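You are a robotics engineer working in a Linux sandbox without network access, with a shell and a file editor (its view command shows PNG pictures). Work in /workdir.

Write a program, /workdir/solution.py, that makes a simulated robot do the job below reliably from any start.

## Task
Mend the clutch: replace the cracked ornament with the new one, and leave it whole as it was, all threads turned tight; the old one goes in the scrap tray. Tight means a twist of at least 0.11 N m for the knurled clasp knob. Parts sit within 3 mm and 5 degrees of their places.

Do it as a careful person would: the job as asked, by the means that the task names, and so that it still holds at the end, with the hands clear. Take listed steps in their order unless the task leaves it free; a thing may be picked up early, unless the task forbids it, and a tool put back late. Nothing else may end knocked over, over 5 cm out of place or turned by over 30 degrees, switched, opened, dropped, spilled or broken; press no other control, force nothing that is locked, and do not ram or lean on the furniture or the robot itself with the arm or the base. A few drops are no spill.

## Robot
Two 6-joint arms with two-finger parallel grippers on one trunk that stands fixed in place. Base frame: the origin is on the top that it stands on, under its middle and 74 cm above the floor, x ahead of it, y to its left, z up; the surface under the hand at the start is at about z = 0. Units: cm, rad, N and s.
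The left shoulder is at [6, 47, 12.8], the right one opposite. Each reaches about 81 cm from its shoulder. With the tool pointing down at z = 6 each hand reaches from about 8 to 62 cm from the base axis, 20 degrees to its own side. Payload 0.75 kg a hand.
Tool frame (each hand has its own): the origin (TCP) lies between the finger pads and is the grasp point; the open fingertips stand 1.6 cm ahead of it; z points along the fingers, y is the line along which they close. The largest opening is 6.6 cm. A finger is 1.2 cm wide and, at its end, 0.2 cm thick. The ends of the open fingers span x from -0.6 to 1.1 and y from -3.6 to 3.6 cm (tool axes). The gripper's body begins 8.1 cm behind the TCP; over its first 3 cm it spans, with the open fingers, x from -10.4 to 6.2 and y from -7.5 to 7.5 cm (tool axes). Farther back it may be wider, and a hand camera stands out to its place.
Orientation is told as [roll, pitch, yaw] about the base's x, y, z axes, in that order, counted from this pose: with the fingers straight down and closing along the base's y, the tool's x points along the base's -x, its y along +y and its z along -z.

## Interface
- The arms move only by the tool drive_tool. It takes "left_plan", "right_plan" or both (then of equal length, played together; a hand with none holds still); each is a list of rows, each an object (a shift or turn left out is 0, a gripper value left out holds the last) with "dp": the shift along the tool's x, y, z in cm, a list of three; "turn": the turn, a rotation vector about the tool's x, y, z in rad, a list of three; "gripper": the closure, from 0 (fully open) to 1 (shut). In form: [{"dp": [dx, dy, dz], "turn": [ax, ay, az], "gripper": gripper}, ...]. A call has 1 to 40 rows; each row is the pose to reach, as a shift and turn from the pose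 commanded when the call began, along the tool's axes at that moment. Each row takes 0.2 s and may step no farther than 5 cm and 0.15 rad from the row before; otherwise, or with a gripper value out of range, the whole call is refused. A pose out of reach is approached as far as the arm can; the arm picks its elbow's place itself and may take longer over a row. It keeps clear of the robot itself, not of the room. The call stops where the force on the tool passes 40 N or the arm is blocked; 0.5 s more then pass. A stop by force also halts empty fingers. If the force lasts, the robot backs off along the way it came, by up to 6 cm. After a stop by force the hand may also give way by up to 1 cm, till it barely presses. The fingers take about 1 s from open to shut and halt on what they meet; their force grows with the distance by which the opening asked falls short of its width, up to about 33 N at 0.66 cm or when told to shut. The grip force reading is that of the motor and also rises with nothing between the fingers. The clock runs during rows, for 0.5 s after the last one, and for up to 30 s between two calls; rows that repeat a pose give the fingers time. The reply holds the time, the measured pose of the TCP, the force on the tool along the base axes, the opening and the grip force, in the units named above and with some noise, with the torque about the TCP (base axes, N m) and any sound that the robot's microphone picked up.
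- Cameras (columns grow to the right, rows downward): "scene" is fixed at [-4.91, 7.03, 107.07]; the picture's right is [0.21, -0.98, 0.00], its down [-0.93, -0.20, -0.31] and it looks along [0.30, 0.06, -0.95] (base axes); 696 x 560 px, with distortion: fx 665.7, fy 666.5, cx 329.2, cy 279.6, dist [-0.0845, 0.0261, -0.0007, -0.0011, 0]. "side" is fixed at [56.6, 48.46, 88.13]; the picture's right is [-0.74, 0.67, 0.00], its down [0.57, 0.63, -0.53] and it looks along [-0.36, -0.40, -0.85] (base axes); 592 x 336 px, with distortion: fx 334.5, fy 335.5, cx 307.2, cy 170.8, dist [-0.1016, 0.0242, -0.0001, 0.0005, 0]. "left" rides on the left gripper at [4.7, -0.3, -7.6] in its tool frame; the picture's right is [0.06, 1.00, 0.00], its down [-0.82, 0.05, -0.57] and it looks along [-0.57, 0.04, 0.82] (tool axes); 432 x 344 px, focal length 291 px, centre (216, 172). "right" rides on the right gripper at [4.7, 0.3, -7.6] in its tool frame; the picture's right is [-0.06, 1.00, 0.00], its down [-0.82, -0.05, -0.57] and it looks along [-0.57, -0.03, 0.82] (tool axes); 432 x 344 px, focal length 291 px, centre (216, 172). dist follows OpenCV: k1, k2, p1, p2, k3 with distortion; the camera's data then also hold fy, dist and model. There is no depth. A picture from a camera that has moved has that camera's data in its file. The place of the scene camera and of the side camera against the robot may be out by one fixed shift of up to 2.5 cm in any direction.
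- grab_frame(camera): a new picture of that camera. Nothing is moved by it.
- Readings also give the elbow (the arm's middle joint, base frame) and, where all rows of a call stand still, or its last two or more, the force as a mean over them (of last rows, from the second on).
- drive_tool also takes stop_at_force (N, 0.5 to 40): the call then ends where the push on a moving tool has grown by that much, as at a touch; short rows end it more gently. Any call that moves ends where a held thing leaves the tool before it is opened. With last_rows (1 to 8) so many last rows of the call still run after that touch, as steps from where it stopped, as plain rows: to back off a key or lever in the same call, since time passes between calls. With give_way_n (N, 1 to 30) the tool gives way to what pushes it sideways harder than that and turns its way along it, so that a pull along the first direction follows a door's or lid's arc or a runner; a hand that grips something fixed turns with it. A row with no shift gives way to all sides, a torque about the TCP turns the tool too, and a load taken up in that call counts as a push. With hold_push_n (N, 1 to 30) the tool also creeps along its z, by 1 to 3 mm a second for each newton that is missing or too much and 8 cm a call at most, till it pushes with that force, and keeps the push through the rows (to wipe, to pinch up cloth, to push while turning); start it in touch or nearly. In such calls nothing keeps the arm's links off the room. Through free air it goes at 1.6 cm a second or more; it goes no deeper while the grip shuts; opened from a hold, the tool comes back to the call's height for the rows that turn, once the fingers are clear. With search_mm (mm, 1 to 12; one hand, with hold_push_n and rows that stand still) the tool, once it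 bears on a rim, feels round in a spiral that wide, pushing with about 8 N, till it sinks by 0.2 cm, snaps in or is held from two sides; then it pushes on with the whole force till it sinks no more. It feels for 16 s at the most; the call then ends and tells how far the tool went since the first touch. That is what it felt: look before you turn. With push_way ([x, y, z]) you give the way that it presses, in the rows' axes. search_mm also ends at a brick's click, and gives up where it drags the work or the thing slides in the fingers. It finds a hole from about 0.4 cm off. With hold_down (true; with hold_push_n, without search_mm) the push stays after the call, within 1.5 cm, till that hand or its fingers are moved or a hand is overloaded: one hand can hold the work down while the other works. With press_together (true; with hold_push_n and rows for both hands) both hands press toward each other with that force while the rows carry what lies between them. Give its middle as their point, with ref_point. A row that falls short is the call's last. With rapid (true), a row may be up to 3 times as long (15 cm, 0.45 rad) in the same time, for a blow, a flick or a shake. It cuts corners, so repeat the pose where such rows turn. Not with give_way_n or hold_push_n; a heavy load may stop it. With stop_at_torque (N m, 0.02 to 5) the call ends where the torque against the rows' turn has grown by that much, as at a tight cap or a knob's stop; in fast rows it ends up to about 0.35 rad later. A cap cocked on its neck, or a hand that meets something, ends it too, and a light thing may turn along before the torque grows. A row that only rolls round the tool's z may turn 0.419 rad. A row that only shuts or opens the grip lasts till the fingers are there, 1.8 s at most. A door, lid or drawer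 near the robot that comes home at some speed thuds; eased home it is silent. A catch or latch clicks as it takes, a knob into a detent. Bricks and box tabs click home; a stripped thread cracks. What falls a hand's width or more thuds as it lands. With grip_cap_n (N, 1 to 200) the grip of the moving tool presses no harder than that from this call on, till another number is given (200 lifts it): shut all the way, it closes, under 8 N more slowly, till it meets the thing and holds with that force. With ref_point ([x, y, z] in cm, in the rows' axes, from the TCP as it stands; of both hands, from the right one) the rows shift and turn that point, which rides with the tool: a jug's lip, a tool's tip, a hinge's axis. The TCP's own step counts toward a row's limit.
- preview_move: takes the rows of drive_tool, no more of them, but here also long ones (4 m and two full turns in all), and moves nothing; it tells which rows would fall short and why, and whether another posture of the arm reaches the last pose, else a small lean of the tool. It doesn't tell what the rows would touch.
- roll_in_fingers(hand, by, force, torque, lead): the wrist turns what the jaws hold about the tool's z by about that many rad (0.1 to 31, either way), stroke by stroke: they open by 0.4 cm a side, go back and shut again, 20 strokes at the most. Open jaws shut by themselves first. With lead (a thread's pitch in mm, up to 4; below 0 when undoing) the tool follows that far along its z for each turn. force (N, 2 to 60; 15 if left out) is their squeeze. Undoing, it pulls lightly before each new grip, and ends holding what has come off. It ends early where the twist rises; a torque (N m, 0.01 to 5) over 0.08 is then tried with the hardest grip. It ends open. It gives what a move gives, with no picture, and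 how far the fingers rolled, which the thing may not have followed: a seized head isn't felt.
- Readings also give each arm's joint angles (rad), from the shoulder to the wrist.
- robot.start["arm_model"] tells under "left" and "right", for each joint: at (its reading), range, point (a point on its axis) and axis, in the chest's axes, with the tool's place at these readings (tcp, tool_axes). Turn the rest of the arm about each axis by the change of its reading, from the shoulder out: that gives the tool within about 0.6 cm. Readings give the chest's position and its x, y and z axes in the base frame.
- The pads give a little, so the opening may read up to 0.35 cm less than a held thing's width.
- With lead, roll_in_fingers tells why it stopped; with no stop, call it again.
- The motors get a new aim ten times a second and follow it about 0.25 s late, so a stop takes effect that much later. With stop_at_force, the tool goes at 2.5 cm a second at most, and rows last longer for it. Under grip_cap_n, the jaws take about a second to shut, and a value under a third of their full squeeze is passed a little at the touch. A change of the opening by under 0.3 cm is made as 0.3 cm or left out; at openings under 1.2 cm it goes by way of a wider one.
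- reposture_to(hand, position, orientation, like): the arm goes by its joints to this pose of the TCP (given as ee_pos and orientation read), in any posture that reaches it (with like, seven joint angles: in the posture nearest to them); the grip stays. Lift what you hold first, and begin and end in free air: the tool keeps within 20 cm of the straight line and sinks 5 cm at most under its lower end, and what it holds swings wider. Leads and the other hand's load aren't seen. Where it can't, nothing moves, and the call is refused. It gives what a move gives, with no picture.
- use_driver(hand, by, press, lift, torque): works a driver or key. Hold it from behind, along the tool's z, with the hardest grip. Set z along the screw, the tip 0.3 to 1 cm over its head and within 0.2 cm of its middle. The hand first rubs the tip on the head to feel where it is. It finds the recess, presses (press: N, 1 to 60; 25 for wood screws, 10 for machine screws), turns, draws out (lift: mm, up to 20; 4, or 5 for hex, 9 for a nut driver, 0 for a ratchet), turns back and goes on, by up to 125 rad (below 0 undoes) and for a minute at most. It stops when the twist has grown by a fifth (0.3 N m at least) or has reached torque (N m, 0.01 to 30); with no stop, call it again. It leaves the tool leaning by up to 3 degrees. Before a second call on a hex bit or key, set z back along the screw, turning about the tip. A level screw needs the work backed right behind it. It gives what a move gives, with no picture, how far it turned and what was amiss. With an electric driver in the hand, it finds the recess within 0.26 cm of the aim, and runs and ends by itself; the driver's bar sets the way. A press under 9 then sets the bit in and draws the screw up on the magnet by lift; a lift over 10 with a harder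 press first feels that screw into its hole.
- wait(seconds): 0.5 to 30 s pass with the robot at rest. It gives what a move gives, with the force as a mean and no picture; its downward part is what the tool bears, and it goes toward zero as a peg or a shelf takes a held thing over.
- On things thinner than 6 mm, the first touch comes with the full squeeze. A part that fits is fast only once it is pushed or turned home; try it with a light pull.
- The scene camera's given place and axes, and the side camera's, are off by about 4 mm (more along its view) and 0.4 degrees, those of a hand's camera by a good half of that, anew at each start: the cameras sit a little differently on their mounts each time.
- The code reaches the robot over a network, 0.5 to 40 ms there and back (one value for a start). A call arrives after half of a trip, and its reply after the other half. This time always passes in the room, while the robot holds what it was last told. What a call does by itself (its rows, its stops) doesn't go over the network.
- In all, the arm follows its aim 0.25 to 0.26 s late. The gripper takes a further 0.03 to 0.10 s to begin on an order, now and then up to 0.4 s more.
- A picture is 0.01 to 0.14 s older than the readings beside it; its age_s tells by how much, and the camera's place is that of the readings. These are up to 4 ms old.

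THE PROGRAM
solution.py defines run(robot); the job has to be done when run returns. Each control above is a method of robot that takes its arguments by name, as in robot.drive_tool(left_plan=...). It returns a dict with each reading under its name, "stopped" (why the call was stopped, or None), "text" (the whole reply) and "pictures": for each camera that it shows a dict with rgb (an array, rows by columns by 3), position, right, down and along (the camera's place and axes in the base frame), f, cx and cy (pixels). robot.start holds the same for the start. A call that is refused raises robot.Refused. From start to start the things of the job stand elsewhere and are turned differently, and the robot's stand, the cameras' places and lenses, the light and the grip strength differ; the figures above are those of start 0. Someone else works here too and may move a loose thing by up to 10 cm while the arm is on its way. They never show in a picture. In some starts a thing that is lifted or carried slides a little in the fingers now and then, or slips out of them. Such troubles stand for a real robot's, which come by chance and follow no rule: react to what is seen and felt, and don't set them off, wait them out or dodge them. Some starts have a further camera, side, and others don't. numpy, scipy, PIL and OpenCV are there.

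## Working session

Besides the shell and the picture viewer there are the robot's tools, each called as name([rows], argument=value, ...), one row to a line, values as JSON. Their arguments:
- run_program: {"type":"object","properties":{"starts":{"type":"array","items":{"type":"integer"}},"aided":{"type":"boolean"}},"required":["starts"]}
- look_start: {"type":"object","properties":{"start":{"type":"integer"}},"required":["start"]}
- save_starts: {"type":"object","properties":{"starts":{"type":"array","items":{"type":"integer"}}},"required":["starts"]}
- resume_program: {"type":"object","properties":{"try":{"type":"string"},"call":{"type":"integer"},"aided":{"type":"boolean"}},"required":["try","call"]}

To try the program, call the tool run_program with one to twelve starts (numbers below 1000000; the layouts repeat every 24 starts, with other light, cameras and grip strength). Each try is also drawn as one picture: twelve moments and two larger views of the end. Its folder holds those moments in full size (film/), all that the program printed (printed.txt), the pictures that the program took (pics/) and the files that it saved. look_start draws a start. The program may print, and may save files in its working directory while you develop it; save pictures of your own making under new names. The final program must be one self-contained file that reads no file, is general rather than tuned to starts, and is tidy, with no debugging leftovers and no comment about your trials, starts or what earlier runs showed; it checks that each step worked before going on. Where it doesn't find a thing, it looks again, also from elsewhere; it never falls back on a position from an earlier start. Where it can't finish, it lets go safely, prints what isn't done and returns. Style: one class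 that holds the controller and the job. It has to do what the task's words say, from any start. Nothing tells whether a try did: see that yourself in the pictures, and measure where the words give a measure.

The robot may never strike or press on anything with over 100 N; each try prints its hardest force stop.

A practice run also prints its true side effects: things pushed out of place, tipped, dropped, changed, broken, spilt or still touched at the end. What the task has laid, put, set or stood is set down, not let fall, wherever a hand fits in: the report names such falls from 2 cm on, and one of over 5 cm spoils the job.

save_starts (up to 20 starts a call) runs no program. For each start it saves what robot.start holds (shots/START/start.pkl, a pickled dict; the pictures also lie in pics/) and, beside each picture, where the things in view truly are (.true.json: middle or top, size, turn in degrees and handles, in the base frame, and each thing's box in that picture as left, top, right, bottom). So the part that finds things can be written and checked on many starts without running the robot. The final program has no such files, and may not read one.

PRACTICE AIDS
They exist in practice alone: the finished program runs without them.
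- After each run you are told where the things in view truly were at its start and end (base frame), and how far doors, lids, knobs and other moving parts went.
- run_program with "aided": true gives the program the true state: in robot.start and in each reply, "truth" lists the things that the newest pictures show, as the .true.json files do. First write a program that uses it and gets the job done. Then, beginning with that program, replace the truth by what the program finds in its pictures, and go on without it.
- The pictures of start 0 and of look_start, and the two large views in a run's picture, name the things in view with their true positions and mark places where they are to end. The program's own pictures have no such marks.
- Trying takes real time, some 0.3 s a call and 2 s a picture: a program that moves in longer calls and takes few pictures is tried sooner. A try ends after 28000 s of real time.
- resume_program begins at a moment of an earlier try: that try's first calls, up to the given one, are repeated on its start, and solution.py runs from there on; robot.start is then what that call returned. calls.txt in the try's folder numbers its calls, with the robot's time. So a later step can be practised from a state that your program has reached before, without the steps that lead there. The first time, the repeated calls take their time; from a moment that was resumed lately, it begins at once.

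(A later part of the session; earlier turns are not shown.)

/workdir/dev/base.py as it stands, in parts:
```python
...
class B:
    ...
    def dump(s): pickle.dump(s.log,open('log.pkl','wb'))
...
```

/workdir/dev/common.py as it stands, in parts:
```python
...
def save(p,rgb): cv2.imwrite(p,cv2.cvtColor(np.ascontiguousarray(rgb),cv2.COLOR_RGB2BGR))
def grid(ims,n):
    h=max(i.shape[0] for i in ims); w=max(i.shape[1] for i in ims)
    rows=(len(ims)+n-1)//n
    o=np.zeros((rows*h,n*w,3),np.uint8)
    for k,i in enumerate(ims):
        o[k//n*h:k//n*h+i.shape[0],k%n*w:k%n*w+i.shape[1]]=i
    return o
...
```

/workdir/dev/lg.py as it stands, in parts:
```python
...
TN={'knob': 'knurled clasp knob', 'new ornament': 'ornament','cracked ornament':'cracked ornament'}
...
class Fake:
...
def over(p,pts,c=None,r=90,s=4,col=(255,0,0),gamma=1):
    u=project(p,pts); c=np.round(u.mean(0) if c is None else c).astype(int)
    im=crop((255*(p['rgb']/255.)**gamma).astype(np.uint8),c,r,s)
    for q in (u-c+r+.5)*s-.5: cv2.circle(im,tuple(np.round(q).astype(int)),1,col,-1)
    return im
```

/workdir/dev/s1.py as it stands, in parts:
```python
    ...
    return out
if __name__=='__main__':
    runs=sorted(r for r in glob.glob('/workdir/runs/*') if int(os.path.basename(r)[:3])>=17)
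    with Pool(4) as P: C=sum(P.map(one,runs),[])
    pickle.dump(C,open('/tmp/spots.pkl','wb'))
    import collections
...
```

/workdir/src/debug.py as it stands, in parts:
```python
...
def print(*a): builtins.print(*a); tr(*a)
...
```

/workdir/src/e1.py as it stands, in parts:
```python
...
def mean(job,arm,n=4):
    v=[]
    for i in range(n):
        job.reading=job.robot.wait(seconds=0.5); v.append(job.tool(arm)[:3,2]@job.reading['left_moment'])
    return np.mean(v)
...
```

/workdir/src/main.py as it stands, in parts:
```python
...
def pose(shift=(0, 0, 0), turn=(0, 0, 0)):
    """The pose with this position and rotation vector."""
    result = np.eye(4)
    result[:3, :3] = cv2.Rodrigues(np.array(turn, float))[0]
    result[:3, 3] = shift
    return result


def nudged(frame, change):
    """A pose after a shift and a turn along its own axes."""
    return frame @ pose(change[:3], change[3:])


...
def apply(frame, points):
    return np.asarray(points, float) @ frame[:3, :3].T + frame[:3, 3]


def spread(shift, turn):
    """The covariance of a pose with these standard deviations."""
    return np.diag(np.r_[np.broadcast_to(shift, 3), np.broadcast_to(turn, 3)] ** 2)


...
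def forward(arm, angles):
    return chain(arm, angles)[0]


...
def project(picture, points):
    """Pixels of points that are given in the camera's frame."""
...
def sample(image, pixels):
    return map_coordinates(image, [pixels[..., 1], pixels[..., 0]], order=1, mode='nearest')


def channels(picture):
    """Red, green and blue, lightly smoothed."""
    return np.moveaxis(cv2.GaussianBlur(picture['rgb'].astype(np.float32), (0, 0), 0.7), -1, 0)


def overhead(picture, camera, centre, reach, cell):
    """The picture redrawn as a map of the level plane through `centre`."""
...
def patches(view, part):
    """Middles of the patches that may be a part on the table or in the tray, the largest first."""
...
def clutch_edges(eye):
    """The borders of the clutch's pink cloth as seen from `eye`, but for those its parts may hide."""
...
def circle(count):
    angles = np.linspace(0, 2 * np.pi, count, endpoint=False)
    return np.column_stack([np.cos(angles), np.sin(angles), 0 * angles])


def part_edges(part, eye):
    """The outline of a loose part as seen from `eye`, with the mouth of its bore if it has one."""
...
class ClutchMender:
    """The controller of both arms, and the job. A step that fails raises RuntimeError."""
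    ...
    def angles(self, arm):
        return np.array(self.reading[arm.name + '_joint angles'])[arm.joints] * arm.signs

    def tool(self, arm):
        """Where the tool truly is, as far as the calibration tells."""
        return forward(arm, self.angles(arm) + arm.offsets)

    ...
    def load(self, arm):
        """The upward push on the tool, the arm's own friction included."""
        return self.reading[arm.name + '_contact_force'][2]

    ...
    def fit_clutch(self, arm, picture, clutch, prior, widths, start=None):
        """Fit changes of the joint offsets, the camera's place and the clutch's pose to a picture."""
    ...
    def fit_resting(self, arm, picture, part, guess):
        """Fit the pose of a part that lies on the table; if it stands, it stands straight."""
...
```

```bash
cd /workdir/dev; cat > s2.py <<'EOF'
from lg import *
from multiprocessing import Pool
C=[c for c in pickle.load(open('/tmp/spots.pkl','rb')) if c['kind']=='spot' and c['part']=='knob']
st=load(0)[0]
def job_of(c):
    job=ClutchMender(Fake(st)); job.reading=c['read']; job.grab=lambda cam:c['p']; return job
def one(c):
    job=job_of(c); arm=c['arm']; part=job.knob; t=c['T'].get(TN['knob'])
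    cam=job.tool(arm)@arm.mount
    view=overhead(c['p'],cam,(*t['centre'][:2],arm.floor+1),14,0.08)
    P=sorted(patches(view,part),key=lambda p:norm(p-t['centre']))
    if not len(P): return None
    fits=[job.fit_resting(arm,c['p'],part,pose((*P[0][:2],arm.floor))@rest) for rest in part.rests]
    ray=P[0]-cam[:3,3]
    return [f.score for f in fits],[inv(cam)@f.frame for f in fits],np.degrees(np.arccos(-ray[2]/norm(ray))),[f.frame[2,3]-arm.floor for f in fits]
if __name__=='__main__':
    with Pool(2) as P: R=P.map(one,C)
    pickle.dump(R,open('/tmp/spotfits.pkl','wb'))
    for i,(c,r) in enumerate(zip(C,R)):
        t=c['T'][TN['knob']]
        if r is None: print(i,c['run'],c['n'],t['tilt'],None); continue
        s=r[0]
        if t['tilt']<20: print(i,c['run'],c['n'],t['tilt'],s[0],s[1],max(s[2:]),'view %.0f z %.2f'%(r[2],r[3][0]),'BAD' if s[0]+5<max(s[1:]) else '')
EOF
time python3 s2.py | cut -c1-80 | paste - - | column -t -s$'\t'
```

```text
bash: column: command not found
multiprocessing.pool.RemoteTraceback: 
"""
Traceback (most recent call last):
  File "/workdir/dev/s2.py", line 9, in one
    cam=job.tool(arm)@arm.mount
        ~~~~~~~~^^^^^
  File "/workdir/src/main.py", line 512, in tool
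    return forward(arm, self.angles(arm) + arm.offsets)
                        ~~~~~~~~~~~^^^^^
  File "/workdir/src/main.py", line 508, in angles
    return np.array(self.reading[arm.name + '_joint angles'])[arm.joints] * arm.signs
                                                                            ^^^^^^^^^
AttributeError: 'types.SimpleNamespace' object has no attribute 'signs'
"""

The above exception was the direct cause of the following exception:

Traceback (most recent call last):
  File "/workdir/dev/s2.py", line 17, in <module>
    with Pool(2) as P: R=P.map(one,C)
                         ~~~~~^^^^^^^
AttributeError: 'types.SimpleNamespace' object has no attribute 'signs'

real	0m29.011s
user	0m49.371s
sys	0m0.565s
```

```bash
cd /workdir/dev; sed -i "s/c\['part'\]=='knob'\]/c['part']=='knob' and hasattr(c['arm'],'signs')]/" s2.py; time python3 s2.py | cut -c1-80 | paste - - 
```

```text
0 019_start11 230 0 79 50 75 view 30 z 0.94 	1 019_start11 236 0 69 44 67 view 49 z 1.25 
2 019_start11 243 0 52 28 44 view 22 z 1.38 	3 019_start14 230 0 79 50 77 view 30 z 0.56 
4 019_start14 235 0 69 41 42 view 20 z 1.16 	5 019_start15 262 0 69 40 61 view 29 z 0.85 
6 019_start15 268 0 57 30 47 view 22 z 1.31 	7 019_start17 323 0 76 48 70 view 30 z 0.92 
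8 019_start17 329 0 63 33 45 view 22 z 1.18 	9 019_start22 303 0 76 37 63 view 29 z 0.46 
10 019_start22 309 0 71 37 72 view 51 z 0.94 	11 019_start22 316 0 60 38 47 view 21 z 1.27 
12 019_start7 258 0 74 45 58 view 29 z 0.67 	13 019_start7 264 0 61 34 45 view 22 z 1.31 
14 019_start8 271 0 76 45 72 view 31 z 0.96 	15 019_start8 276 0 66 37 44 view 22 z 1.16 
30 021_start2 50 0 77 47 71 view 31 z 1.06 	31 021_start2 56 0 60 37 50 view 21 z 1.23 
46 024_start12 226 0 76 46 65 view 27 z 0.72 	47 024_start13 250 0 76 46 74 view 30 z 0.98 
48 024_start19 398 0 74 44 65 view 31 z 0.89 	49 024_start2 242 0 73 44 73 view 30 z 0.81 
50 024_start23 268 0 76 45 71 view 31 z 1.02 	51 024_start25 247 0 77 49 71 view 31 z 0.88 
52 024_start27 333 0 76 47 69 view 31 z 0.94 	53 024_start6 253 0 62 41 59 view 28 z 0.82 
54 025_start18 241 0 78 48 69 view 31 z 0.95 	55 025_start20 301 0 75 48 71 view 31 z 0.81 
56 025_start24 245 0 78 48 70 view 29 z 0.69 	57 025_start28 265 0 78 49 72 view 30 z 1.21 
58 025_start28 277 0 65 40 48 view 13 z 1.27 	59 025_start28 282 0 74 44 69 view 31 z 1.49 
60 025_start29 242 0 76 46 73 view 31 z 0.96 	61 025_start31 350 0 74 43 69 view 29 z 0.79 
62 025_start31 362 0 77 47 76 view 44 z 0.77 	63 025_start31 367 0 74 43 61 view 30 z 0.95 
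64 025_start32 262 0 70 42 65 view 30 z 0.98 	65 025_start34 243 0 76 46 72 view 30 z 1.10 
66 025_start35 233 0 79 50 74 view 30 z 1.02 	67 025_start35 245 0 78 48 72 view 43 z 0.78 
68 025_start35 250 0 77 46 73 view 30 z 1.25 	69 025_start35 301 0 77 48 74 view 29 z 0.89 
70 025_start39 239 0 72 38 54 view 27 z 1.11 	71 025_start40 293 0 56 21 53 view 31 z 1.04 
72 025_start9 245 0 79 48 72 view 30 z 0.83 	75 025_start9 362 0 77 47 74 view 30 z 0.90 
76 027_start41 270 0 75 42 58 view 30 z 1.12 	77 027_start42 237 0 71 41 63 view 30 z 0.75 
78 027_start42 250 0 74 38 74 view 47 z 0.77 	79 027_start42 255 0 60 41 66 view 28 z 0.99 BAD
80 027_start43 230 0 74 44 68 view 30 z 0.91 	81 027_start44 321 0 55 34 66 view 29 z 1.17 BAD
83 027_start44 393 0 57 32 64 view 30 z 1.03 BAD	85 027_start44 463 0 54 29 64 view 30 z 1.15 BAD
86 027_start44 495 0 60 24 65 view 30 z 1.02 	88 027_start44 577 0 60 28 63 view 31 z 0.98 
92 027_start44 723 0 59 27 62 view 30 z 0.96 	94 027_start45 234 0 76 44 70 view 31 z 0.98 
95 027_start45 249 0 39 9 37 view 10 z 0.74 	96 027_start45 254 0 76 45 71 view 29 z 0.85 
97 027_start46 237 0 73 43 73 view 30 z 1.21 	98 027_start47 249 0 55 31 68 view 30 z 1.45 BAD
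99 027_start47 291 0 61 37 71 view 29 z 1.02 BAD	101 027_start47 372 0 61 38 71 view 30 z 1.62 BAD
103 027_start47 448 0 57 35 77 view 30 z 1.61 BAD	105 027_start47 530 0 67 40 75 view 29 z 1.56 BAD
106 027_start47 544 0 69 34 70 view 47 z 1.28 	107 027_start47 549 0 64 36 71 view 31 z 1.12 BAD
109 027_start47 633 0 None	110 027_start47 648 0 60 34 68 view 31 z 1.43 BAD
111 027_start47 685 0 62 34 72 view 30 z 1.55 BAD	113 027_start47 765 0 61 40 73 view 31 z 1.49 BAD
115 027_start47 850 0 60 34 74 view 28 z 1.63 BAD	117 027_start47 920 0 66 43 73 view 30 z 1.53 BAD
119 027_start47 1010 0 64 39 72 view 30 z 1.60 BAD	121 027_start47 1092 0 61 38 72 view 30 z 1.45 BAD
124 027_start47 1215 0 53 34 70 view 30 z 1.52 BAD	125 027_start47 1256 0 67 46 73 view 30 z 1.61 BAD
127 027_start47 1341 0 61 39 73 view 30 z 1.34 BAD	129 027_start47 1425 0 65 38 69 view 30 z 1.52 
130 027_start48 246 0 78 49 77 view 30 z 0.98 	131 027_start49 249 0 80 49 70 view 29 z 1.15 
132 027_start50 259 0 73 43 67 view 30 z 0.90 	133 027_start51 248 0 79 48 72 view 29 z 0.96 
134 027_start52 245 0 78 48 72 view 29 z 0.92 	135 027_start52 259 0 62 37 48 view 16 z 1.15 
136 027_start52 264 0 77 46 75 view 31 z 0.99 	
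real	0m25.506s
user	0m46.858s
sys	0m0.459s
```

```bash
cd /workdir/dev; cat > s3.py <<'EOF'
from s2 import *
R=pickle.load(open('/tmp/spotfits.pkl','rb')); ims=[]; part=job_of(C[0]).knob
for i in map(int,sys.argv[1:]):
    c,r=C[i],R[i]; p=c['p']
    for k in (0,2+int(np.argmax(r[0][2:]))):
        fr=r[1][k]; pts=apply(fr,part_edges(part,inv(fr)[:3,3])[:,0]); ims.append(over(p,pts,r=32,s=5,col=(0,0,255)))
    red,green,blue=channels(p); im=40*(red-blue)/(red+blue+30)
    ims.append(over(dict(p,rgb=np.dstack([np.clip(im*8,0,255)]*3)),pts[:1],c=project(p,pts).mean(0),r=32,s=5))
    ims.append(over(p,pts[:1],c=project(p,pts).mean(0),r=32,s=5))
save('/tmp/m.png',grid(ims,4))
EOF
python3 s3.py 81 103 71 131
```

```text
(no output)
```

View /tmp/m.png

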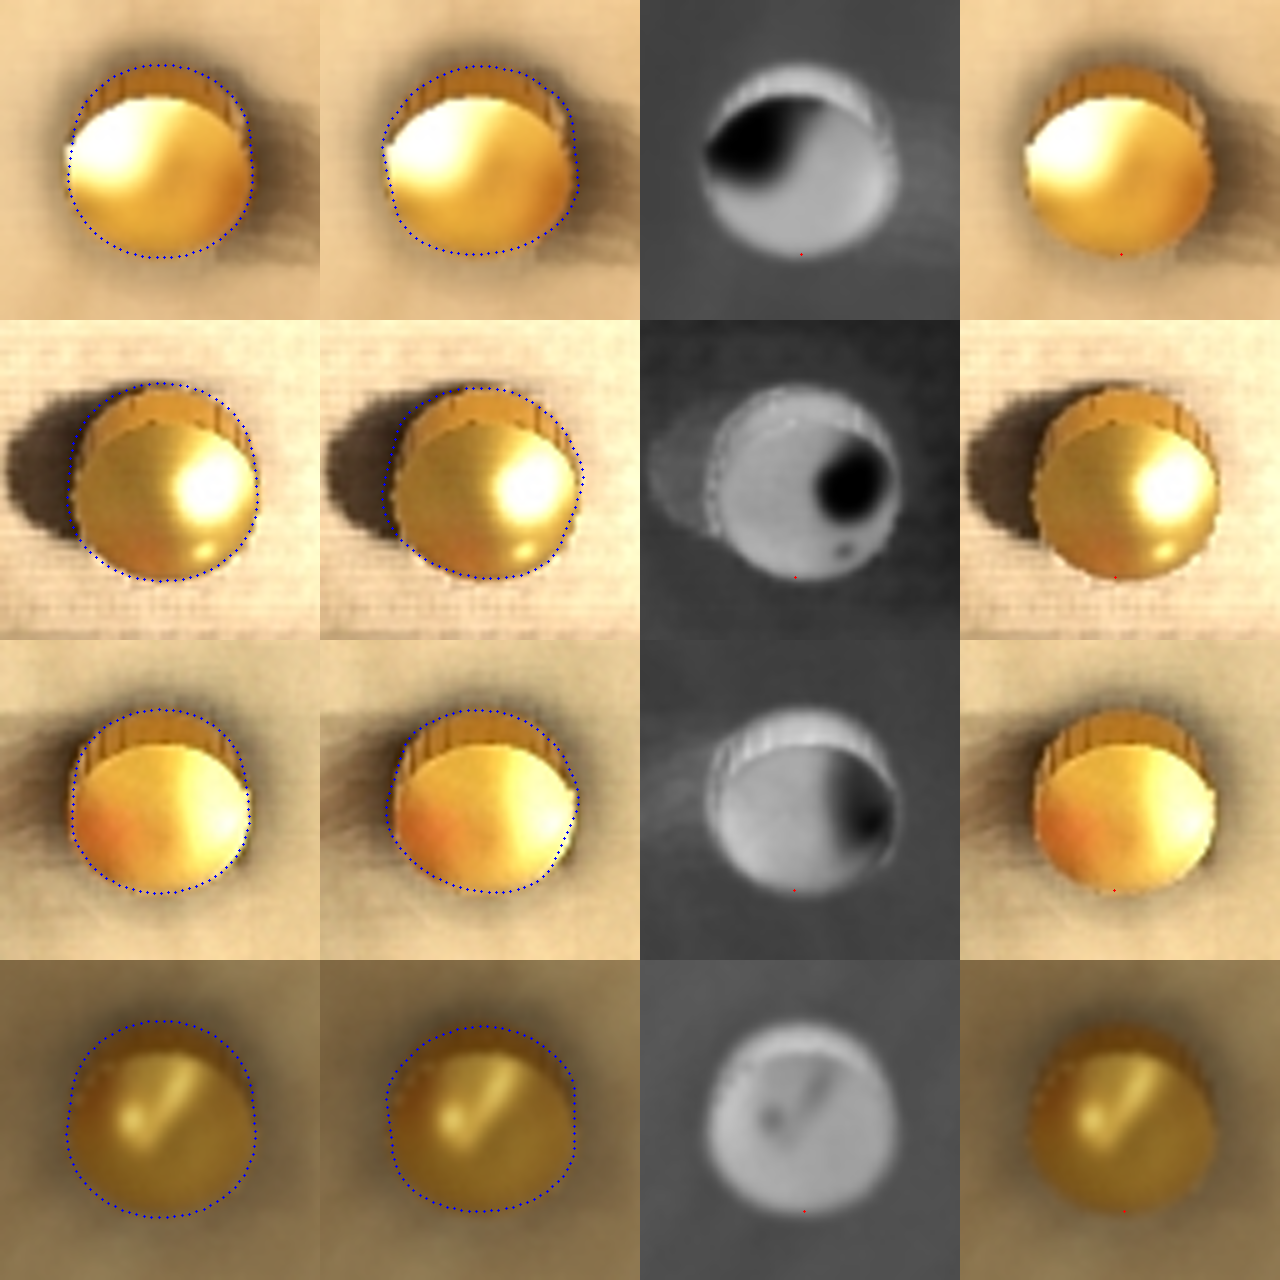

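```bash
cd /workdir; sed -n 590,730p runs/027_start44/trace.txt | cut -c1-270 | grep -v "plan(\|park(\|use(\|grip_pose\|watch_both" | sed 's/^ *//'
```

```text
[719-722 t924] face(left,[18.21 22.28  1.27],20) -> None
[723-723 t924] spot(left,knob) -> True hits 61 share 0.76 rest [18.07 22.24  1.16] axis [-0. -0.  1.] TRUE [17.5, 21.9, 1.0] tilt 0
[724-726 t930] travel(left,T[18.06 22.14  5.01]z[-0. -0.]) -> None
[727-729 t932] settle(left,T[18.06 22.14  5.01]z[-0. -0.],0.30) -> None miss [ 0.03  0.06 -0.12] [-0.08  0.19  0.45]
[730-730 t932] stays(left,knob) -> True hits 53 share 0.66 rest [18.16 22.38  1.46] axis [ 0. -0.  1.] TRUE [17.5, 21.9, 1.0] tilt 0
[731-732 t934] settle(left,T[18.14 22.28  3.31]z[-0. -0.]) -> None miss [ 0.05  0.04 -0.01] [-0.37 -0.17  0.33]
[733-735 t936] slide(left,[0.1  0.   0.85],T[18.16 22.38  1.46]z[0. 0.],0,0.12,0.40) -> True
[736-736 t936] stays(left,knob) -> True hits 55 share 0.69 rest [18.08 22.37  1.49] axis [ 0. -0.  1.] TRUE [17.5, 21.9, 1.0] tilt 0
[724-736 t936] reach_table(left,knob,T[18.06 22.14  2.01]z[-0. -0.]) -> True
[737-737 t937] grasp(left,knob,T[18.08 22.37  1.49]z[0. 0.]) -> None TRUE [17.5, 21.9, 1.0] tilt 0 undone 42.0 tw 0.05 open 2.36 F [1.3, -0.9, 3.9] M [-0.02, -0.03, 0.05]
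[740-739 t938] watch_held(left,..) -> True hits 50 share 0.96 held T[-0.05  0.02  0.91]z[-0.2  0.3] TRUE [17.2, 22.6, 3.2] tilt 2
[718-739 t938] pick_up(left,knob,0) -> True
[641-739 t938] fetch(knob,[24.54  5.56 15.36],[left],[0]) -> {arm=left lean=0 yaws=[-1.71,0.05]}
[740-742 t945] travel(left,T[24.5   5.55 18.97]z[0. 0.]) -> None
[744-743 t945] watch_held(left,..) -> True hits 41 share 0.79 held T[-0.09  0.02  1.07]z[-0.   0.3] rel [0.62 0.27 5.19] tilt 0.4 TRUE [0.6 0.3 5.3] tilt 0 yaw -16.0 cl [23.9, 5.1, 8.0] 0
[744-743 t945] watch_clutch(left,..,True) -> True hits 131 share 0.91 clutch T[24.55  5.55 12.3 ]z[0.5 0.1] sd [0.26 0.47 0.28] rel [0.61 0.27 5.26] tilt 0.5 TRUE [0.6 0.3 5.3] tilt 0 yaw -16.0 cl [23.9, 5.1, 8.0] 0
[744-749 t949] settle(left,T[24.51  5.53 18.57]z[-0.4  0.2]) -> None miss [-0.03  0.01 -0.12] [-0.29  0.15  0.29]
[751-750 t949] watch_held(left,..) -> True hits 45 share 0.87 held T[-0.09  0.02  1.07]z[-0.   0.3] rel [0.01 0.02 5.07] tilt 0.3 TRUE [0.  0.  5.1] tilt 1 yaw -17.0 cl [23.9, 5.1, 8.0] 0
[751-750 t949] watch_clutch(left,..,False) -> True hits 113 share 0.75 clutch T[24.49  5.51 12.33]z[0.3 0.1] sd [0.25 0.47 0.28] rel [0.03 0.06 5.05] tilt 0.5 TRUE [0.  0.  5.1] tilt 1 yaw -17.0 cl [23.9, 5.1, 8.0] 0
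[751-757 t954] slide(left,[-0.09  0.02  2.07],T[24.49  5.51 12.33]z[0.3 0.1],3.05) -> True rel [-0.02 -0.03  3.98] tilt 0.2 TRUE [ 0.  -0.1  4.1] tilt 0 yaw -17.0 cl [23.9, 5.1, 8.0] 0
[759-758 t954] watch_held(left,..) -> True hits 46 share 0.88 held T[-0.08  0.02  1.05]z[-0.1  0.3] rel [-0.04 -0.03  3.99] tilt 0.3 TRUE [ 0.  -0.1  4.1] tilt 0 yaw -17.0 cl [23.9, 5.1, 8.0] 0
[759-758 t954] watch_clutch(left,..,False) -> True hits 100 share 0.65 clutch T[24.45  5.48 12.32]z[0.2 0. ] sd [0.25 0.47 0.28] rel [-0.01 -0.01  4.  ] tilt 0.4 TRUE [ 0.  -0.1  4.1] tilt 0 yaw -17.0 cl [23.9, 5.1, 8.0] 0
[759-758 t954] centre(left,[-0.07  0.02  2.05],T[24.45  5.48 12.32]z[0.2 0. ],0.06) -> None rel [-0.01 -0.01  4.  ] tilt 0.4 TRUE [ 0.  -0.1  4.1] tilt 0 yaw -17.0 cl [23.9, 5.1, 8.0] 0
[759-766 t960] slide(left,[-0.07  0.02  2.05],T[24.45  5.48 12.32]z[0.2 0. ],2.20,0.10,0.18) -> False rel [0.12 0.05 3.36] tilt 0.6 TRUE [0.  0.  3.5] tilt 0 yaw -17.0 cl [24.0, 5.1, 8.0] 0
[768-767 t960] watch_held(left,..) -> True hits 47 share 0.90 held T[-0.08  0.02  1.05]z[-0.1  0.3] rel [0.12 0.05 3.36] tilt 0.5 TRUE [0.  0.  3.5] tilt 0 yaw -17.0 cl [24.0, 5.1, 8.0] 0
[768-767 t960] watch_clutch(left,..,True) -> True hits 118 share 0.67 clutch T[24.53  5.5  12.31]z[ 0.1 -0.1] sd [0.26 0.47 0.27] rel [0.03 0.03 3.37] tilt 0.7 TRUE [0.  0.  3.5] tilt 0 yaw -17.0 cl [24.0, 5.1, 8.0] 0
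[768-767 t960] caught(left) -> True
[740-767 t960] offer(left,0.05,0) -> None
[769-769 t967] stroke(left,-1.99,0.15) -> True rel [-0.19 -0.01  3.42] tilt 0.6 TRUE [-0.2  0.   3.5] tilt 1 yaw 164.0 cl [23.9, 5.1, 8.0] 1 undone 36.1 tw 0.08 open 2.36 F [1.1, -3.0, 1.2] M [0.23, 0.09, 0.08]
[770-777 t973] slide(left,[-0.08  0.02  1.05],T[24.53  5.5  12.31]z[ 0.1 -0.1],4.02,0.15) -> True rel [0.09 0.03 4.09] tilt 0.4 TRUE [0.1 0.1 3.4] tilt 1 yaw 164.0 cl [24.0, 5.0, 8.7] 1
[779-778 t973] watch_held(left,..) -> True hits 26 share 0.50 held T[-0.11  0.03  1.17]z[-0.2  0.3] rel [0.06 0.02 3.98] tilt 0.3 TRUE [0.1 0.1 3.4] tilt 1 yaw 164.0 cl [24.0, 5.0, 8.7] 1
[779-778 t973] watch_clutch(left,..,True) -> False hits 89 share 0.59 clutch T[24.53  5.5  12.31]z[ 0.1 -0.1] sd [0.26 0.47 0.27] rel [0.06 0.02 3.98] tilt 0.3 TRUE [0.1 0.1 3.4] tilt 1 yaw 164.0 cl [24.0, 5.0, 8.7] 1
[779-781 t975] slide(left,[-0.08  0.02  1.05],T[24.53  5.5  12.31]z[ 0.1 -0.1],4.60,0.15) -> True rel [-0.13  0.    4.49] tilt 0.3 TRUE [0.  0.1 3.4] tilt 1 yaw 164.0 cl [23.9, 5.0, 9.2] 1
[783-782 t975] watch_held(left,..) -> True hits 27 share 0.52 held T[-0.09  0.03  1.11]z[-0.2  0.4] rel [-0.1   0.    4.54] tilt 0.3 TRUE [0.  0.1 3.4] tilt 1 yaw 164.0 cl [23.9, 5.0, 9.2] 1
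[783-782 t975] watch_clutch(left,..,True) -> False hits 78 share 0.51 clutch T[24.53  5.5  12.31]z[ 0.1 -0.1] sd [0.26 0.47 0.27] rel [-0.1   0.    4.54] tilt 0.3 TRUE [0.  0.1 3.4] tilt 1 yaw 164.0 cl [23.9, 5.0, 9.2] 1
[770-782 t975] lift_off(left) -> True
[783-784 t982] travel(left,T[24.45  5.45 19.12]z[0.1 0.4]) -> None
[786-785 t982] watch_held(left,..) -> True hits 44 share 0.85 held T[-0.1   0.02  1.07]z[-0.1  0.3] rel [-0.01 -0.04  6.18] tilt 0.5 TRUE [-0.1  0.   6.2] tilt 0 yaw -17.0 cl [24.0, 5.1, 8.0] 0
[786-785 t982] watch_clutch(left,..,True) -> True hits 132 share 0.88 clutch T[24.57  5.44 12.41]z[-0.1  0.1] sd [0.26 0.47 0.27] rel [-0.05  0.03  6.08] tilt 0.3 TRUE [-0.1  0.   6.2] tilt 0 yaw -17.0 cl [24.0, 5.1, 8.0] 0
[786-789 t985] settle(left,T[24.46  5.42 18.67]z[0.1 0.2]) -> None miss [0.1  0.08 0.01] [ 0.04 -0.32 -0.15]
[791-790 t985] watch_held(left,..) -> True hits 47 share 0.90 held T[-0.09  0.02  1.06]z[-0.   0.3] rel [0.09 0.09 5.22] tilt 0.4 TRUE [0.  0.  5.3] tilt 0 yaw -16.0 cl [24.0, 5.1, 8.0] 0
[791-790 t985] watch_clutch(left,..,False) -> True hits 124 share 0.82 clutch T[24.61  5.5  12.37]z[0.  0.1] sd [0.26 0.47 0.27] rel [0.05 0.04 5.29] tilt 0.4 TRUE [0.  0.  5.3] tilt 0 yaw -16.0 cl [24.0, 5.1, 8.0] 0
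[791-795 t989] slide(left,[-0.09  0.01  2.06],T[24.61  5.5  12.37]z[0.  0.1],3.05) -> True rel [0.03 0.08 4.07] tilt 0.5 TRUE [0.  0.  4.2] tilt 1 yaw -16.0 cl [24.0, 5.1, 8.0] 0
[797-796 t989] watch_held(left,..) -> True hits 46 share 0.88 held T[-0.08  0.02  1.05]z[-0.1  0.3] rel [0.02 0.08 4.08] tilt 0.4 TRUE [0.  0.  4.2] tilt 1 yaw -16.0 cl [24.0, 5.1, 8.0] 0
[797-796 t989] watch_clutch(left,..,False) -> True hits 105 share 0.70 clutch T[24.58  5.5  12.38]z[-0. -0.] sd [0.25 0.47 0.27] rel [0.05 0.08 4.08] tilt 0.3 TRUE [0.  0.  4.2] tilt 1 yaw -16.0 cl [24.0, 5.1, 8.0] 0
[797-797 t990] centre(left,[-0.08  0.02  2.05],T[24.58  5.5  12.38]z[-0. -0.],0.06) -> None rel [-0.03  0.04  4.04] tilt 0.4 TRUE [0. 0. 4.] tilt 1 yaw -16.0 cl [24.0, 5.1, 8.0] 0
[798-804 t995] slide(left,[-0.08  0.02  2.05],T[24.58  5.5  12.38]z[-0. -0.],2.20,0.10,0.18) -> False rel [-0.02 -0.    3.41] tilt 0.2 TRUE [0.  0.  3.5] tilt 0 yaw -16.0 cl [24.0, 5.1, 8.0] 0
[806-805 t995] watch_held(left,..) -> True hits 46 share 0.88 held T[-0.09  0.01  1.07]z[-0.1  0.3] rel [-0.01 -0.01  3.38] tilt 0.2 TRUE [0.  0.  3.5] tilt 0 yaw -16.0 cl [24.0, 5.1, 8.0] 0
[806-805 t995] watch_clutch(left,..,True) -> True hits 117 share 0.67 clutch T[24.53  5.47 12.41]z[0.  0.1] sd [0.25 0.47 0.27] rel [0.04 0.03 3.36] tilt 0.3 TRUE [0.  0.  3.5] tilt 0 yaw -16.0 cl [24.0, 5.1, 8.0] 0
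[806-805 t995] caught(left) -> True
[783-805 t995] offer(left,0.05,0) -> None
[807-807 t1001] stroke(left,-1.97,0.15) -> True rel [0.05 0.03 3.38] tilt 0.9 TRUE [0.  0.  3.4] tilt 0 yaw 165.0 cl [24.0, 5.1, 8.0] 0 undone 36.1 tw 0.08 open 2.36 F [0.2, 0.2, 3.9] M [-0.15, -0.14, 0.08]
[808-813 t1006] slide(left,[-0.09  0.01  1.07],T[24.53  5.47 12.41]z[0.  0.1],3.98,0.15) -> True rel [0.04 0.12 3.93] tilt 1.4 TRUE [0.  0.1 3.4] tilt 1 yaw 165.0 cl [24.0, 5.1, 8.5] 1
[815-814 t1006] watch_held(left,..) -> True hits 28 share 0.54 held T[-0.04  0.04  1.04]z[-0.2  0.3] rel [0.09 0.1  3.96] tilt 1.5 TRUE [0.  0.1 3.4] tilt 1 yaw 165.0 cl [24.0, 5.1, 8.5] 1
[815-814 t1006] watch_clutch(left,..,True) -> False hits 89 share 0.59 clutch T[24.53  5.47 12.41]z[0.  0.1] sd [0.25 0.47 0.27] rel [0.09 0.1  3.96] tilt 1.5 TRUE [0.  0.1 3.4] tilt 1 yaw 165.0 cl [24.0, 5.1, 8.5] 1
[815-818 t1009] slide(left,[-0.09  0.01  1.07],T[24.53  5.47 12.41]z[0.  0.1],4.60,0.15) -> True rel [ 0.14 -0.01  4.61] tilt 1.3 TRUE [-0.1  0.1  3.4] tilt 1 yaw 164.0 cl [24.1, 5.0, 9.2] 1
[820-819 t1009] watch_held(left,..) -> True hits 29 share 0.56 held T[-0.05  0.04  1.04]z[-0.2  0.4] rel [ 0.13 -0.01  4.6 ] tilt 1.3 TRUE [-0.1  0.1  3.4] tilt 1 yaw 164.0 cl [24.1, 5.0, 9.2] 1
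[820-819 t1009] watch_clutch(left,..,True) -> False hits 89 share 0.59 clutch T[24.53  5.47 12.41]z[0.  0.1] sd [0.25 0.47 0.27] rel [ 0.13 -0.01  4.6 ] tilt 1.3 TRUE [-0.1  0.1  3.4] tilt 1 yaw 164.0 cl [24.1, 5.0, 9.2] 1
[808-819 t1009] lift_off(left) -> True
[820-821 t1015] travel(left,T[24.48  5.43 19.14]z[0.2 0.3]) -> None
[823-822 t1015] watch_held(left,..) -> True hits 44 share 0.85 held T[-0.1   0.02  1.14]z[-0.1  0.3] rel [0.1  0.02 4.81] tilt 0.7 TRUE [0.  0.  3.5] tilt 0 yaw -17.0 cl [24.1, 5.1, 9.4] 0
[823-822 t1015] watch_clutch(left,..,True) -> True hits 116 share 0.67 clutch T[24.6   5.45 13.84]z[-0.1  0.1] sd [0.26 0.47 0.27] rel [0.03 0.03 3.37] tilt 0.8 TRUE [0.  0.  3.5] tilt 0 yaw -17.0 cl [24.1, 5.1, 9.4] 0
[823-831 t1022] settle(left,T[24.49  5.43 20.18]z[0.2 0.3]) -> None miss [ 0.11 -0.05  0.19] [ 0.36 -0.3  -0.18]
[833-832 t1022] watch_held(left,..) -> True hits 47 share 0.90 held T[-0.08  0.01  1.15]z[-0.1  0.3] rel [ 0.09 -0.06  5.38] tilt 0.5 TRUE [0.  0.1 3.4] tilt 1 yaw -17.0 cl [24.1, 4.8, 11.4] 1
[833-832 t1022] watch_clutch(left,..,False) -> False hits 27 share 0.18 clutch T[24.6   5.45 13.84]z[-0.1  0.1] sd [0.26 0.47 0.27] rel [ 0.09 -0.06  5.38] tilt 0.5 TRUE [0.  0.1 3.4] tilt 1 yaw -17.0 cl [24.1, 4.8, 11.4] 1
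[820-832 t1022] offer(left,0.05,0) -> RAISED
[740-832 t1022] start_thread(left,0.05) -> RAISED
[634-832 t1022] put_knob_on(True) -> RAISED
Could not screw the knob on tight: the knob and the stud are not made out.
[833-832 t1022] free_spot(left,knob,0.00) -> [13.98 18.06  1.27]
!! 835 drive_tool stopped in row 5 (left hand): the force on the tool passed its limit at 45 N (the readings are from after the stop); the commanded pose is now the measured one []
[833-835 t1027] travel(left,T[13.94 18.14  5.92]z[ 0.  -0.1]) -> RAISED
[833-835 t1027] hover(left,[13.98 18.06  1.27],0.00) -> RAISED
[833-835 t1027] set_aside(left) -> RAISED
the left arm was stopped: stopped in row 5 (left hand): the force on the tool passed its limit at 45 N (the readings are from after the stop); the commanded pose is now the measured one.
[836-838 t1030] slide(left,[-0.08  0.01  1.15],T[13.89 16.78  0.  ]z[0. 0.],-1.50,0.40,0.40) -> False TRUE [13.2, 16.4, 15.1] tilt 5
!! 839 drive_tool None [('heard', 'thud')]
[836-840 t1032] put_down(left,[13.89 16.78  0.  ]) -> None
[842-843 t1037] travel(left,T[28.   45.12 28.  ]z[ 0. -0.]) -> None
[833-844 t1038] let_go() -> None
[845-845 t1041] travel(left,T[23.42  8.37 22.01]z[ 0. -0.]) -> None
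[845-845 t1041] face(left,[24.6   5.45 16.84],15,0) -> None
[847-846 t1041] watch_clutch(left,..,True) -> False hits 12 share 0.10 clutch T[24.6   5.45 13.84]z[-0.1  0.1] sd [0.26 0.47 0.27]
[847-847 t1044] travel(left,T[21.58  6.34 22.01]z[ 0. -0.]) -> None
[847-847 t1044] face(left,[24.6   5.45 16.84],15,0.80) -> None
[849-848 t1044] watch_clutch(left,..,True) -> False hits 17 share 0.09 clutch T[24.6   5.45 13.84]z[-0.1  0.1] sd [0.26 0.47 0.27]
[845-848 t1044] height_on_stud(left,knob) -> None hits 17 share 0.09
[849-849 t1048] travel(left,T[28.   45.12 28.  ]z[ 0. -0.]) -> None
[849-850 t1048] search(knob,1.00,[13.86 16.77 14.19],..) -> [10.38 32.85  1.  ]
[849-850 t1048] find(knob) -> None
[852-853 t1054] travel(left,T[ 8.69 38.3  10.76]z[ 0. -0.]) -> None
[852-853 t1054] face(left,[10.38 32.85  1.27],20) -> None
[854-854 t1054] spot(left,knob) -> True hits 69 share 0.86 rest [ 9.95 32.64  2.39] axis [-0.22  0.97  0.08] TRUE [9.4, 32.2, 2.4] tilt 90
[855-854 t1054] righting_grip(left,knob) -> [T[10.02 32.3   3.42]z[  4.5 -19.7],-0.78]
[855-857 t1059] travel(left,T[10.02 32.3   6.42]z[  4.5 -19.7]) -> None
[858-859 t1060] settle(left,T[10.02 32.3   6.42]z[  4.5 -19.7],0.30) -> None miss [ 0.13 -0.06  0.04] [-0.08 -0.27 -0.35]
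[860-860 t1060] stays(left,knob) -> True hits 63 share 0.79 rest [ 9.96 32.81  2.59] axis [-0.25  0.97  0.02] TRUE [9.4, 32.2, 2.4] tilt 90
!! 861 drive_tool None [('left hand out of reach, approached as far as the arm can', "row 2 (row 2: the arm would meet the robot's body; short by 0.7 cm and 0.0 rad)")]
[861-861 t1062] settle(left,T[10.04 32.47  4.61]z[  4.5 -19.7]) -> RAISED miss [-0.07 -0.05  0.66] [ 0.05 -0.04 -0.2 ]
[855-861 t1062] reach_table(left,knob,T[10.02 32.3   3.42]z[  4.5 -19.7]) -> RAISED
[851-861 t1062] pick_up(left,knob,0) -> RAISED
[851-861 t1062] fetch(knob,[24.6   5.45 16.84],[left],[0]) -> RAISED
[845-861 t1062] put_knob_on(True) -> RAISED
Could not screw the knob on tight: the left arm fell short.
[863-864 t1067] travel(left,T[28.   45.12 28.  ]z[ 0. -0.]) -> None
[862-865 t1068] let_go() -> None
[866-867 t1069] let_go() -> None
Not done: screw the knob on tight.
[1-867 t1069] mend() -> None
```

```bash
cd /workdir; sed -n 140,166p runs/027_start44/trace.txt | cut -c1-270 | grep -v "plan(\|park(\|use(\|grip_pose\|watch_both" | sed 's/^ *//'; echo; sed -n 112,130p runs/027_start47/trace.txt | cut -c1-270 | sed 's/^ *//'; echo; tail -50 runs/027_start47/trace.txt | cut -c1-270 | grep -v "plan(\|park(\|use(\|grip_pose\|watch_both" | sed 's/^ *//'
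```

```text
[191-192 t229] travel(right,T[ 24.12 -24.96  10.44]z[0. 0.]) -> None
[191-192 t229] face(right,[ 28.02 -20.95   1.23],20) -> None
[193-193 t229] spot(right,new ornament) -> True hits 4 share 0.50 rest [ 27.17 -21.8    1.27] axis [0. 0. 1.] TRUE [27.2, -21.2, 1.0] tilt 0
[194-196 t234] travel(right,T[ 27.48 -21.44   5.11]z[-10.9 -13. ]) -> None
[197-198 t236] settle(right,T[ 27.48 -21.44   5.11]z[-10.9 -13. ],0.30) -> None miss [-0.05  0.07 -0.09] [-0.05 -0.14 -0.32]
[199-199 t236] stays(right,new ornament) -> True hits 17 share 0.66 rest [ 27.19 -21.82   1.17] axis [-0.  0.  1.] TRUE [27.2, -21.2, 1.0] tilt 0
[200-200 t236] settle(right,T[ 27.49 -21.46   3.02]z[-10.9 -13. ]) -> None miss [-0.12  0.08  0.02] [-0.15  0.03 -0.28]
[201-207 t241] slide(right,[0.2  0.   0.95],T[ 27.19 -21.82   1.17]z[0. 0.],0,0.12,0.40) -> True
[208-208 t241] stays(right,new ornament) -> True hits 17 share 0.69 rest [ 27.14 -21.74   1.19] axis [-0.  0.  1.] TRUE [27.2, -21.2, 1.0] tilt 0
[194-208 t241] reach_table(right,new ornament,T[ 27.48 -21.44   2.11]z[-10.9 -13. ]) -> True
[209-209 t243] grasp(right,new ornament,T[ 27.14 -21.74   1.19]z[0. 0.]) -> None TRUE [27.2, -21.3, 1.0] tilt 0 undone 42.0 tw 0.01 open 3.4 F [-0.5, -1.3, 2.3] M [0.1, -0.07, 0.01]
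[212-211 t244] watch_held(right,..) -> True hits 15 share 0.64 held T[0.07 0.01 0.91]z[17.8  0. ] TRUE [26.9, -21.7, 3.2] tilt 1
[182-211 t244] pick_up(right,new ornament,-0.30) -> True
[182-211 t244] fetch(new ornament,[24.57  5.51 13.41],[left,right]) -> {arm=right lean=-0.30 yaws=[0.87,3.33]}
[212-215 t252] travel(right,T[24.11  4.67 18.88]z[17.7  1.1]) -> None
[217-216 t252] watch_held(right,..) -> True hits 17 share 0.62 held T[0.06 0.01 0.92]z[17.9  0.7] rel [ 0.35 -0.1   4.02] tilt 1.5 TRUE [ 0.4 -0.1  4.1] tilt 2 yaw 119.0 cl [23.9, 5.1, 8.0] 0
[217-216 t252] watch_clutch(right,..,True) -> False hits 71 share 0.50 clutch T[24.46  4.67 12.33]z[0.1 0. ] sd [0.25 0.56 0.32] rel [ 0.35 -0.1   4.02] tilt 1.5 TRUE [ 0.4 -0.1  4.1] tilt 2 yaw 119.0 cl [23.9, 5.1, 8.0] 0
[212-216 t252] offer(right,3.33,-0.30) -> RAISED
[179-216 t252] fit_new_ornament(False) -> RAISED
Could not fit the new ornament: the new ornament and the stud are not made out.
[218-217 t254] free_spot(right,new ornament,-0.29) -> [ 5.58 11.76  1.23]

[108-108 t158] face(left,[29.49 -0.3  12.24],24,0) -> None
[109-109 t158] first_sight(left,..) -> True hits 141 share 0.92 clutch T[28.81 -1.93 12.32]z[-1.5  0.3] sd [0.42 0.71 0.39]
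[110-110 t163] travel(left,T[23.92 -1.11 21.06]z[ 0. -0.]) -> None
[110-110 t163] face(left,[28.81 -1.93 12.32],19,1.00) -> None
[111-111 t163] watch_clutch(left) -> True hits 155 share 0.91 clutch T[29.18 -1.68 12.16]z[-1.5  0.5] sd [0.34 0.44 0.38]
[112-112 t167] travel(left,T[31.03  2.94 20.89]z[-0. -0.]) -> None
[112-112 t167] face(left,[29.18 -1.68 12.16],19,-1.00) -> None
[113-113 t167] watch_clutch(left) -> True hits 83 share 0.70 clutch T[29.04 -1.57 12.15]z[-1.5  0.6] sd [0.34 0.43 0.38]
[106-113 t167] calibrate(left) -> None dq [-0.15  0.29 -0.19  2.36 -1.01  4.82] floor 0.05
[106-113 t167] use(left) -> None
[115-114 t168] plan(cracked ornament,[[29.02 -1.56 13.15]],[left],[0]) -> {arm=left lean=0 yaws=[-3.23]}
[115-114 t168] grip_pose(left,cracked ornament,[29.02 -1.56 13.15],0) -> T[28.82 -1.54 14.1 ]z[-0.  0.]
[115-117 t173] travel(left,T[28.82 -1.54 17.1 ]z[-0.  0.]) -> None
[118-118 t173] watch_clutch(left) -> False hits 51 share 0.51 clutch T[29.04 -1.57 12.15]z[-1.5  0.6] sd [0.34 0.43 0.38]
[114-118 t173] reach_stud(left,cracked ornament,0) -> RAISED
[106-118 t173] take_old_ornament_off() -> RAISED
[106-118 t173] scrap_old_ornament(False) -> RAISED
Could not put the cracked ornament in the tray: the clutch is not made out from close by.
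[120-122 t182] travel(left,T[28.   45.12 28.  ]z[ 0. -0.]) -> None

[1423-1424 t1922] travel(right,T[ 17.45 -18.24  11.11]z[0. 0.]) -> None
[1423-1424 t1922] face(right,[ 19.83 -13.09   1.16],20) -> None
[1425-1425 t1922] spot(right,knob) -> True hits 69 share 0.86 rest [ 19.57 -13.25   1.6 ] axis [0. 0. 1.] TRUE [19.1, -12.7, 1.0] tilt 0
[1426-1428 t1929] travel(right,T[ 19.67 -13.25   5.45]z[ 0. -0.]) -> None
[1429-1430 t1931] settle(right,T[ 19.67 -13.25   5.45]z[ 0. -0.],0.30) -> None miss [-0.05  0.16  0.06] [0.03 0.06 0.07]
[1431-1431 t1931] stays(right,knob) -> True hits 60 share 0.75 rest [ 19.53 -12.92   1.57] axis [0. 0. 1.] TRUE [19.1, -12.7, 1.0] tilt 0
[1432-1432 t1932] settle(right,T[ 19.63 -12.92   3.42]z[ 0. -0.]) -> None miss [0.08 0.07 0.02] [0.19 0.11 0.3 ]
[1433-1435 t1934] slide(right,[0.1  0.   0.85],T[ 19.53 -12.92   1.57]z[0. 0.],0,0.12,0.40) -> True
[1436-1436 t1934] stays(right,knob) -> True hits 59 share 0.74 rest [ 19.51 -12.89   1.27] axis [ 0. -0.  1.] TRUE [19.1, -12.7, 1.0] tilt 0
[1426-1436 t1934] reach_table(right,knob,T[ 19.67 -13.25   2.45]z[ 0. -0.]) -> True
[1437-1437 t1935] grasp(right,knob,T[ 19.51 -12.89   1.27]z[0. 0.]) -> None TRUE [19.2, -12.9, 1.0] tilt 0 undone 42.1 tw 0.04 open 2.37 F [1.4, -0.3, 3.0] M [-0.07, 0.09, 0.04]
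[1440-1439 t1937] watch_held(right,..) -> True hits 47 share 0.89 held T[0.03 0.   1.27]z[ 0.  -0.5] TRUE [19.0, -13.5, 3.1] tilt 1
[1422-1439 t1937] pick_up(right,knob,0) -> True
[1422-1439 t1937] fetch(knob,[29.4  -0.3  15.19],[right],[0]) -> {arm=right lean=0 yaws=[-0.02,3.21]}
[1440-1443 t1947] travel(right,T[29.27 -0.28 19.15]z[1.4 0.2]) -> None
[1445-1444 t1947] watch_held(right,..) -> True hits 47 share 0.96 held T[0.12 0.01 1.47]z[ 0.1 -0.6] rel [0.06 0.29 3.95] tilt 1.9 TRUE [-0.1  0.2  3.8] tilt 2 yaw 148.0 cl [29.0, -0.1, 8.0] 0
[1445-1444 t1947] watch_clutch(right,..,True) -> True hits 95 share 0.75 clutch T[29.49 -0.24 12.25]z[-0.3  0.3] sd [0.23 0.46 0.32] rel [0.04 0.22 3.89] tilt 1.7 TRUE [-0.1  0.2  3.8] tilt 2 yaw 148.0 cl [29.0, -0.1, 8.0] 0
[1445-1447 t1949] settle(right,T[29.34 -0.22 18.92]z[0.4 0.2]) -> None miss [ 0.03 -0.02  0.13] [ 0.29 -0.03 -0.29]
[1449-1448 t1949] watch_held(right,..) -> True hits 46 share 0.94 held T[0.1 0.  1.5]z[ 0.2 -0.5] rel [-0.02  0.02  5.31] tilt 0.3 TRUE [-0.1  0.   5.2] tilt 1 yaw 149.0 cl [29.0, -0.1, 8.0] 0
[1449-1448 t1949] watch_clutch(right,..,False) -> True hits 104 share 0.77 clutch T[29.52 -0.26 12.23]z[-0.2  0.4] sd [0.23 0.45 0.3 ] rel [-0.02  0.04  5.31] tilt 0.4 TRUE [-0.1  0.   5.2] tilt 1 yaw 149.0 cl [29.0, -0.1, 8.0] 0
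[1449-1452 t1952] slide(right,[0.1  0.01 2.5 ],T[29.52 -0.26 12.23]z[-0.2  0.4],3.05) -> True rel [ 0.07 -0.02  4.1 ] tilt 0.4 TRUE [-0.1  0.   4.1] tilt 1 yaw 149.0 cl [29.0, -0.1, 8.0] 0
[1454-1453 t1952] watch_held(right,..) -> True hits 48 share 0.98 held T[0.12 0.   1.47]z[ 0.1 -0.5] rel [ 0.08 -0.02  4.13] tilt 0.4 TRUE [-0.1  0.   4.1] tilt 1 yaw 149.0 cl [29.0, -0.1, 8.0] 0
[1454-1453 t1952] watch_clutch(right,..,False) -> True hits 100 share 0.74 clutch T[29.66 -0.32 12.21]z[-0.1  0.5] sd [0.23 0.45 0.3 ] rel [-0.01  0.03  4.17] tilt 0.5 TRUE [-0.1  0.   4.1] tilt 1 yaw 149.0 cl [29.0, -0.1, 8.0] 0
[1454-1453 t1952] centre(right,[0.11 0.01 2.47],T[29.66 -0.32 12.21]z[-0.1  0.5],0.06) -> None rel [-0.01  0.03  4.17] tilt 0.5 TRUE [-0.1  0.   4.1] tilt 1 yaw 149.0 cl [29.0, -0.1, 8.0] 0
!! 1458 drive_tool stopped in row 1 (right hand): the held thing left the tool; the commanded pose is now the measured one []
[1458-1458 t1957] centre(right,[0.11 0.01 2.47],T[29.66 -0.32 12.21]z[-0.1  0.5],0.10) -> RAISED
[1454-1458 t1957] slide(right,[0.11 0.01 2.47],T[29.66 -0.32 12.21]z[-0.1  0.5],2.20,0.10,0.18) -> RAISED
[1440-1458 t1957] offer(right,3.21,0) -> RAISED
[1440-1458 t1957] start_thread(right,3.21) -> RAISED
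[1416-1458 t1957] put_knob_on(True) -> RAISED
Could not screw the knob on tight: the knob slipped out of the fingers.
[1461-1463 t1967] travel(right,T[ 28.   -45.12  28.  ]z[0. 0.]) -> None
[1459-1463 t1967] let_go() -> None
[1464-1465 t1968] let_go() -> None
Not done: screw the knob on tight.
[1-1465 t1968] mend() -> None
real 1430 cpu 111 sim 1968.4
```

```bash
cd /workdir/dev; cat > s4.py <<'EOF'
# collect all watch_clutch cases
from lg import *
import glob,os
def one(run):
    try: L=pickle.load(open(run+'/log.pkl','rb'))
    except Exception as e: return []
    out=[]; last=None; n=-1; T={}; pic=None
    for i,(name,k,r) in enumerate(L):
        if name=='state':
            if k['name']=='watch_clutch':
                arm=pickle.loads(r['state'])
                given='..' in r['args']
                if not given:
                    if not(i+1<len(L) and L[i+1][0]=='grab_frame'): continue
                    rep=L[i+1][2]; m=n+1
                else: rep=pic; m=n
                T2=dict(T); T2.update({t['name']:t for t in rep.get('truth',[]) if 'centre' in t})
                out.append(dict(run=os.path.basename(run),n=m,arm=arm,args=r['args'],p=rep['pictures'][arm.name],read={a:b for a,b in last.items() if a not in('pictures','truth')},T=T2))
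            continue
        n+=1
        if name=='grab_frame': pic=r
        for t in r.get('truth',[]):
            if 'centre' in t: T[t['name']]=t
        if 'left_ee_pos' in r: last=r
    return out
if __name__=='__main__':
    runs=sorted(r for r in glob.glob('/workdir/runs/*') if int(os.path.basename(r)[:3]) in (24,25,27))
    C=sum(map(one,runs),[])
    pickle.dump(C,open('/tmp/watch.pkl','wb')); print(len(C))
EOF
python3 s4.py; cat > s5.py <<'EOF'
from lg import *
C=pickle.load(open('/tmp/watch.pkl','rb')); st=load(0)[0]
def job_of(c):
    job=ClutchMender(Fake(st)); job.reading=c['read']; job.grab=lambda cam:c['p']; return job
def best(c,touched=True):
    job=job_of(c); arm=c['arm']
    play = spread(0.25, 0.015) if touched else spread(0.04, 0.002)
    prior = arm.doubt + block_diag(np.zeros((12, 12)), play)
    fits = [job.fit_clutch(arm, c['p'], arm.clutch, prior, widths) for widths in ((4, 3, 2, 2), (12, 8, 5, 3, 2, 2), (24, 16, 8, 5, 3, 2, 2))]
    f=max(fits,key=lambda f:f.hits); x=f.x
    f.frame=inv(forward(arm, job.angles(arm)+arm.offsets + x[:6]) @ nudged(arm.mount, x[6:12])) @ nudged(arm.clutch, x[12:])
    return f
if __name__=='__main__':
    ims=[]
    for run,n in (('027_start44',778),('027_start44',782),('027_start44',216),('027_start47',118),('027_start44',758),('027_start44',832)):
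        c=[c for c in C if c['run']==run and c['n']==n][0]; f=best(c); p=c['p']
        print(run,n,f.hits,f.share)
        im=cv2.resize(p['rgb'],None,fx=1.5,fy=1.5)
        dark=cv2.dilate((channels(p).max(0) < 70).astype(np.uint8), np.ones((7, 7)))
        for q in project(p,apply(f.frame,clutch_edges(inv(f.frame)[:3,3])[:,0])):
            cv2.circle(im,tuple(np.round((q+.5)*1.5-.5).astype(int)),1,(0,255,0) if sample(dark,q[None])[0] else (0,0,255),-1)
        ims.append(im)
    save('/tmp/m.png',grid(ims,3))
EOF
python3 s5.py
```

```text
896
027_start44 778 89 0.5855263157894737
027_start44 782 78 0.5131578947368421
027_start44 216 71 0.5
027_start47 118 51 0.51
027_start44 758 99 0.6513157894736842
027_start44 832 136 0.6938775510204082
```

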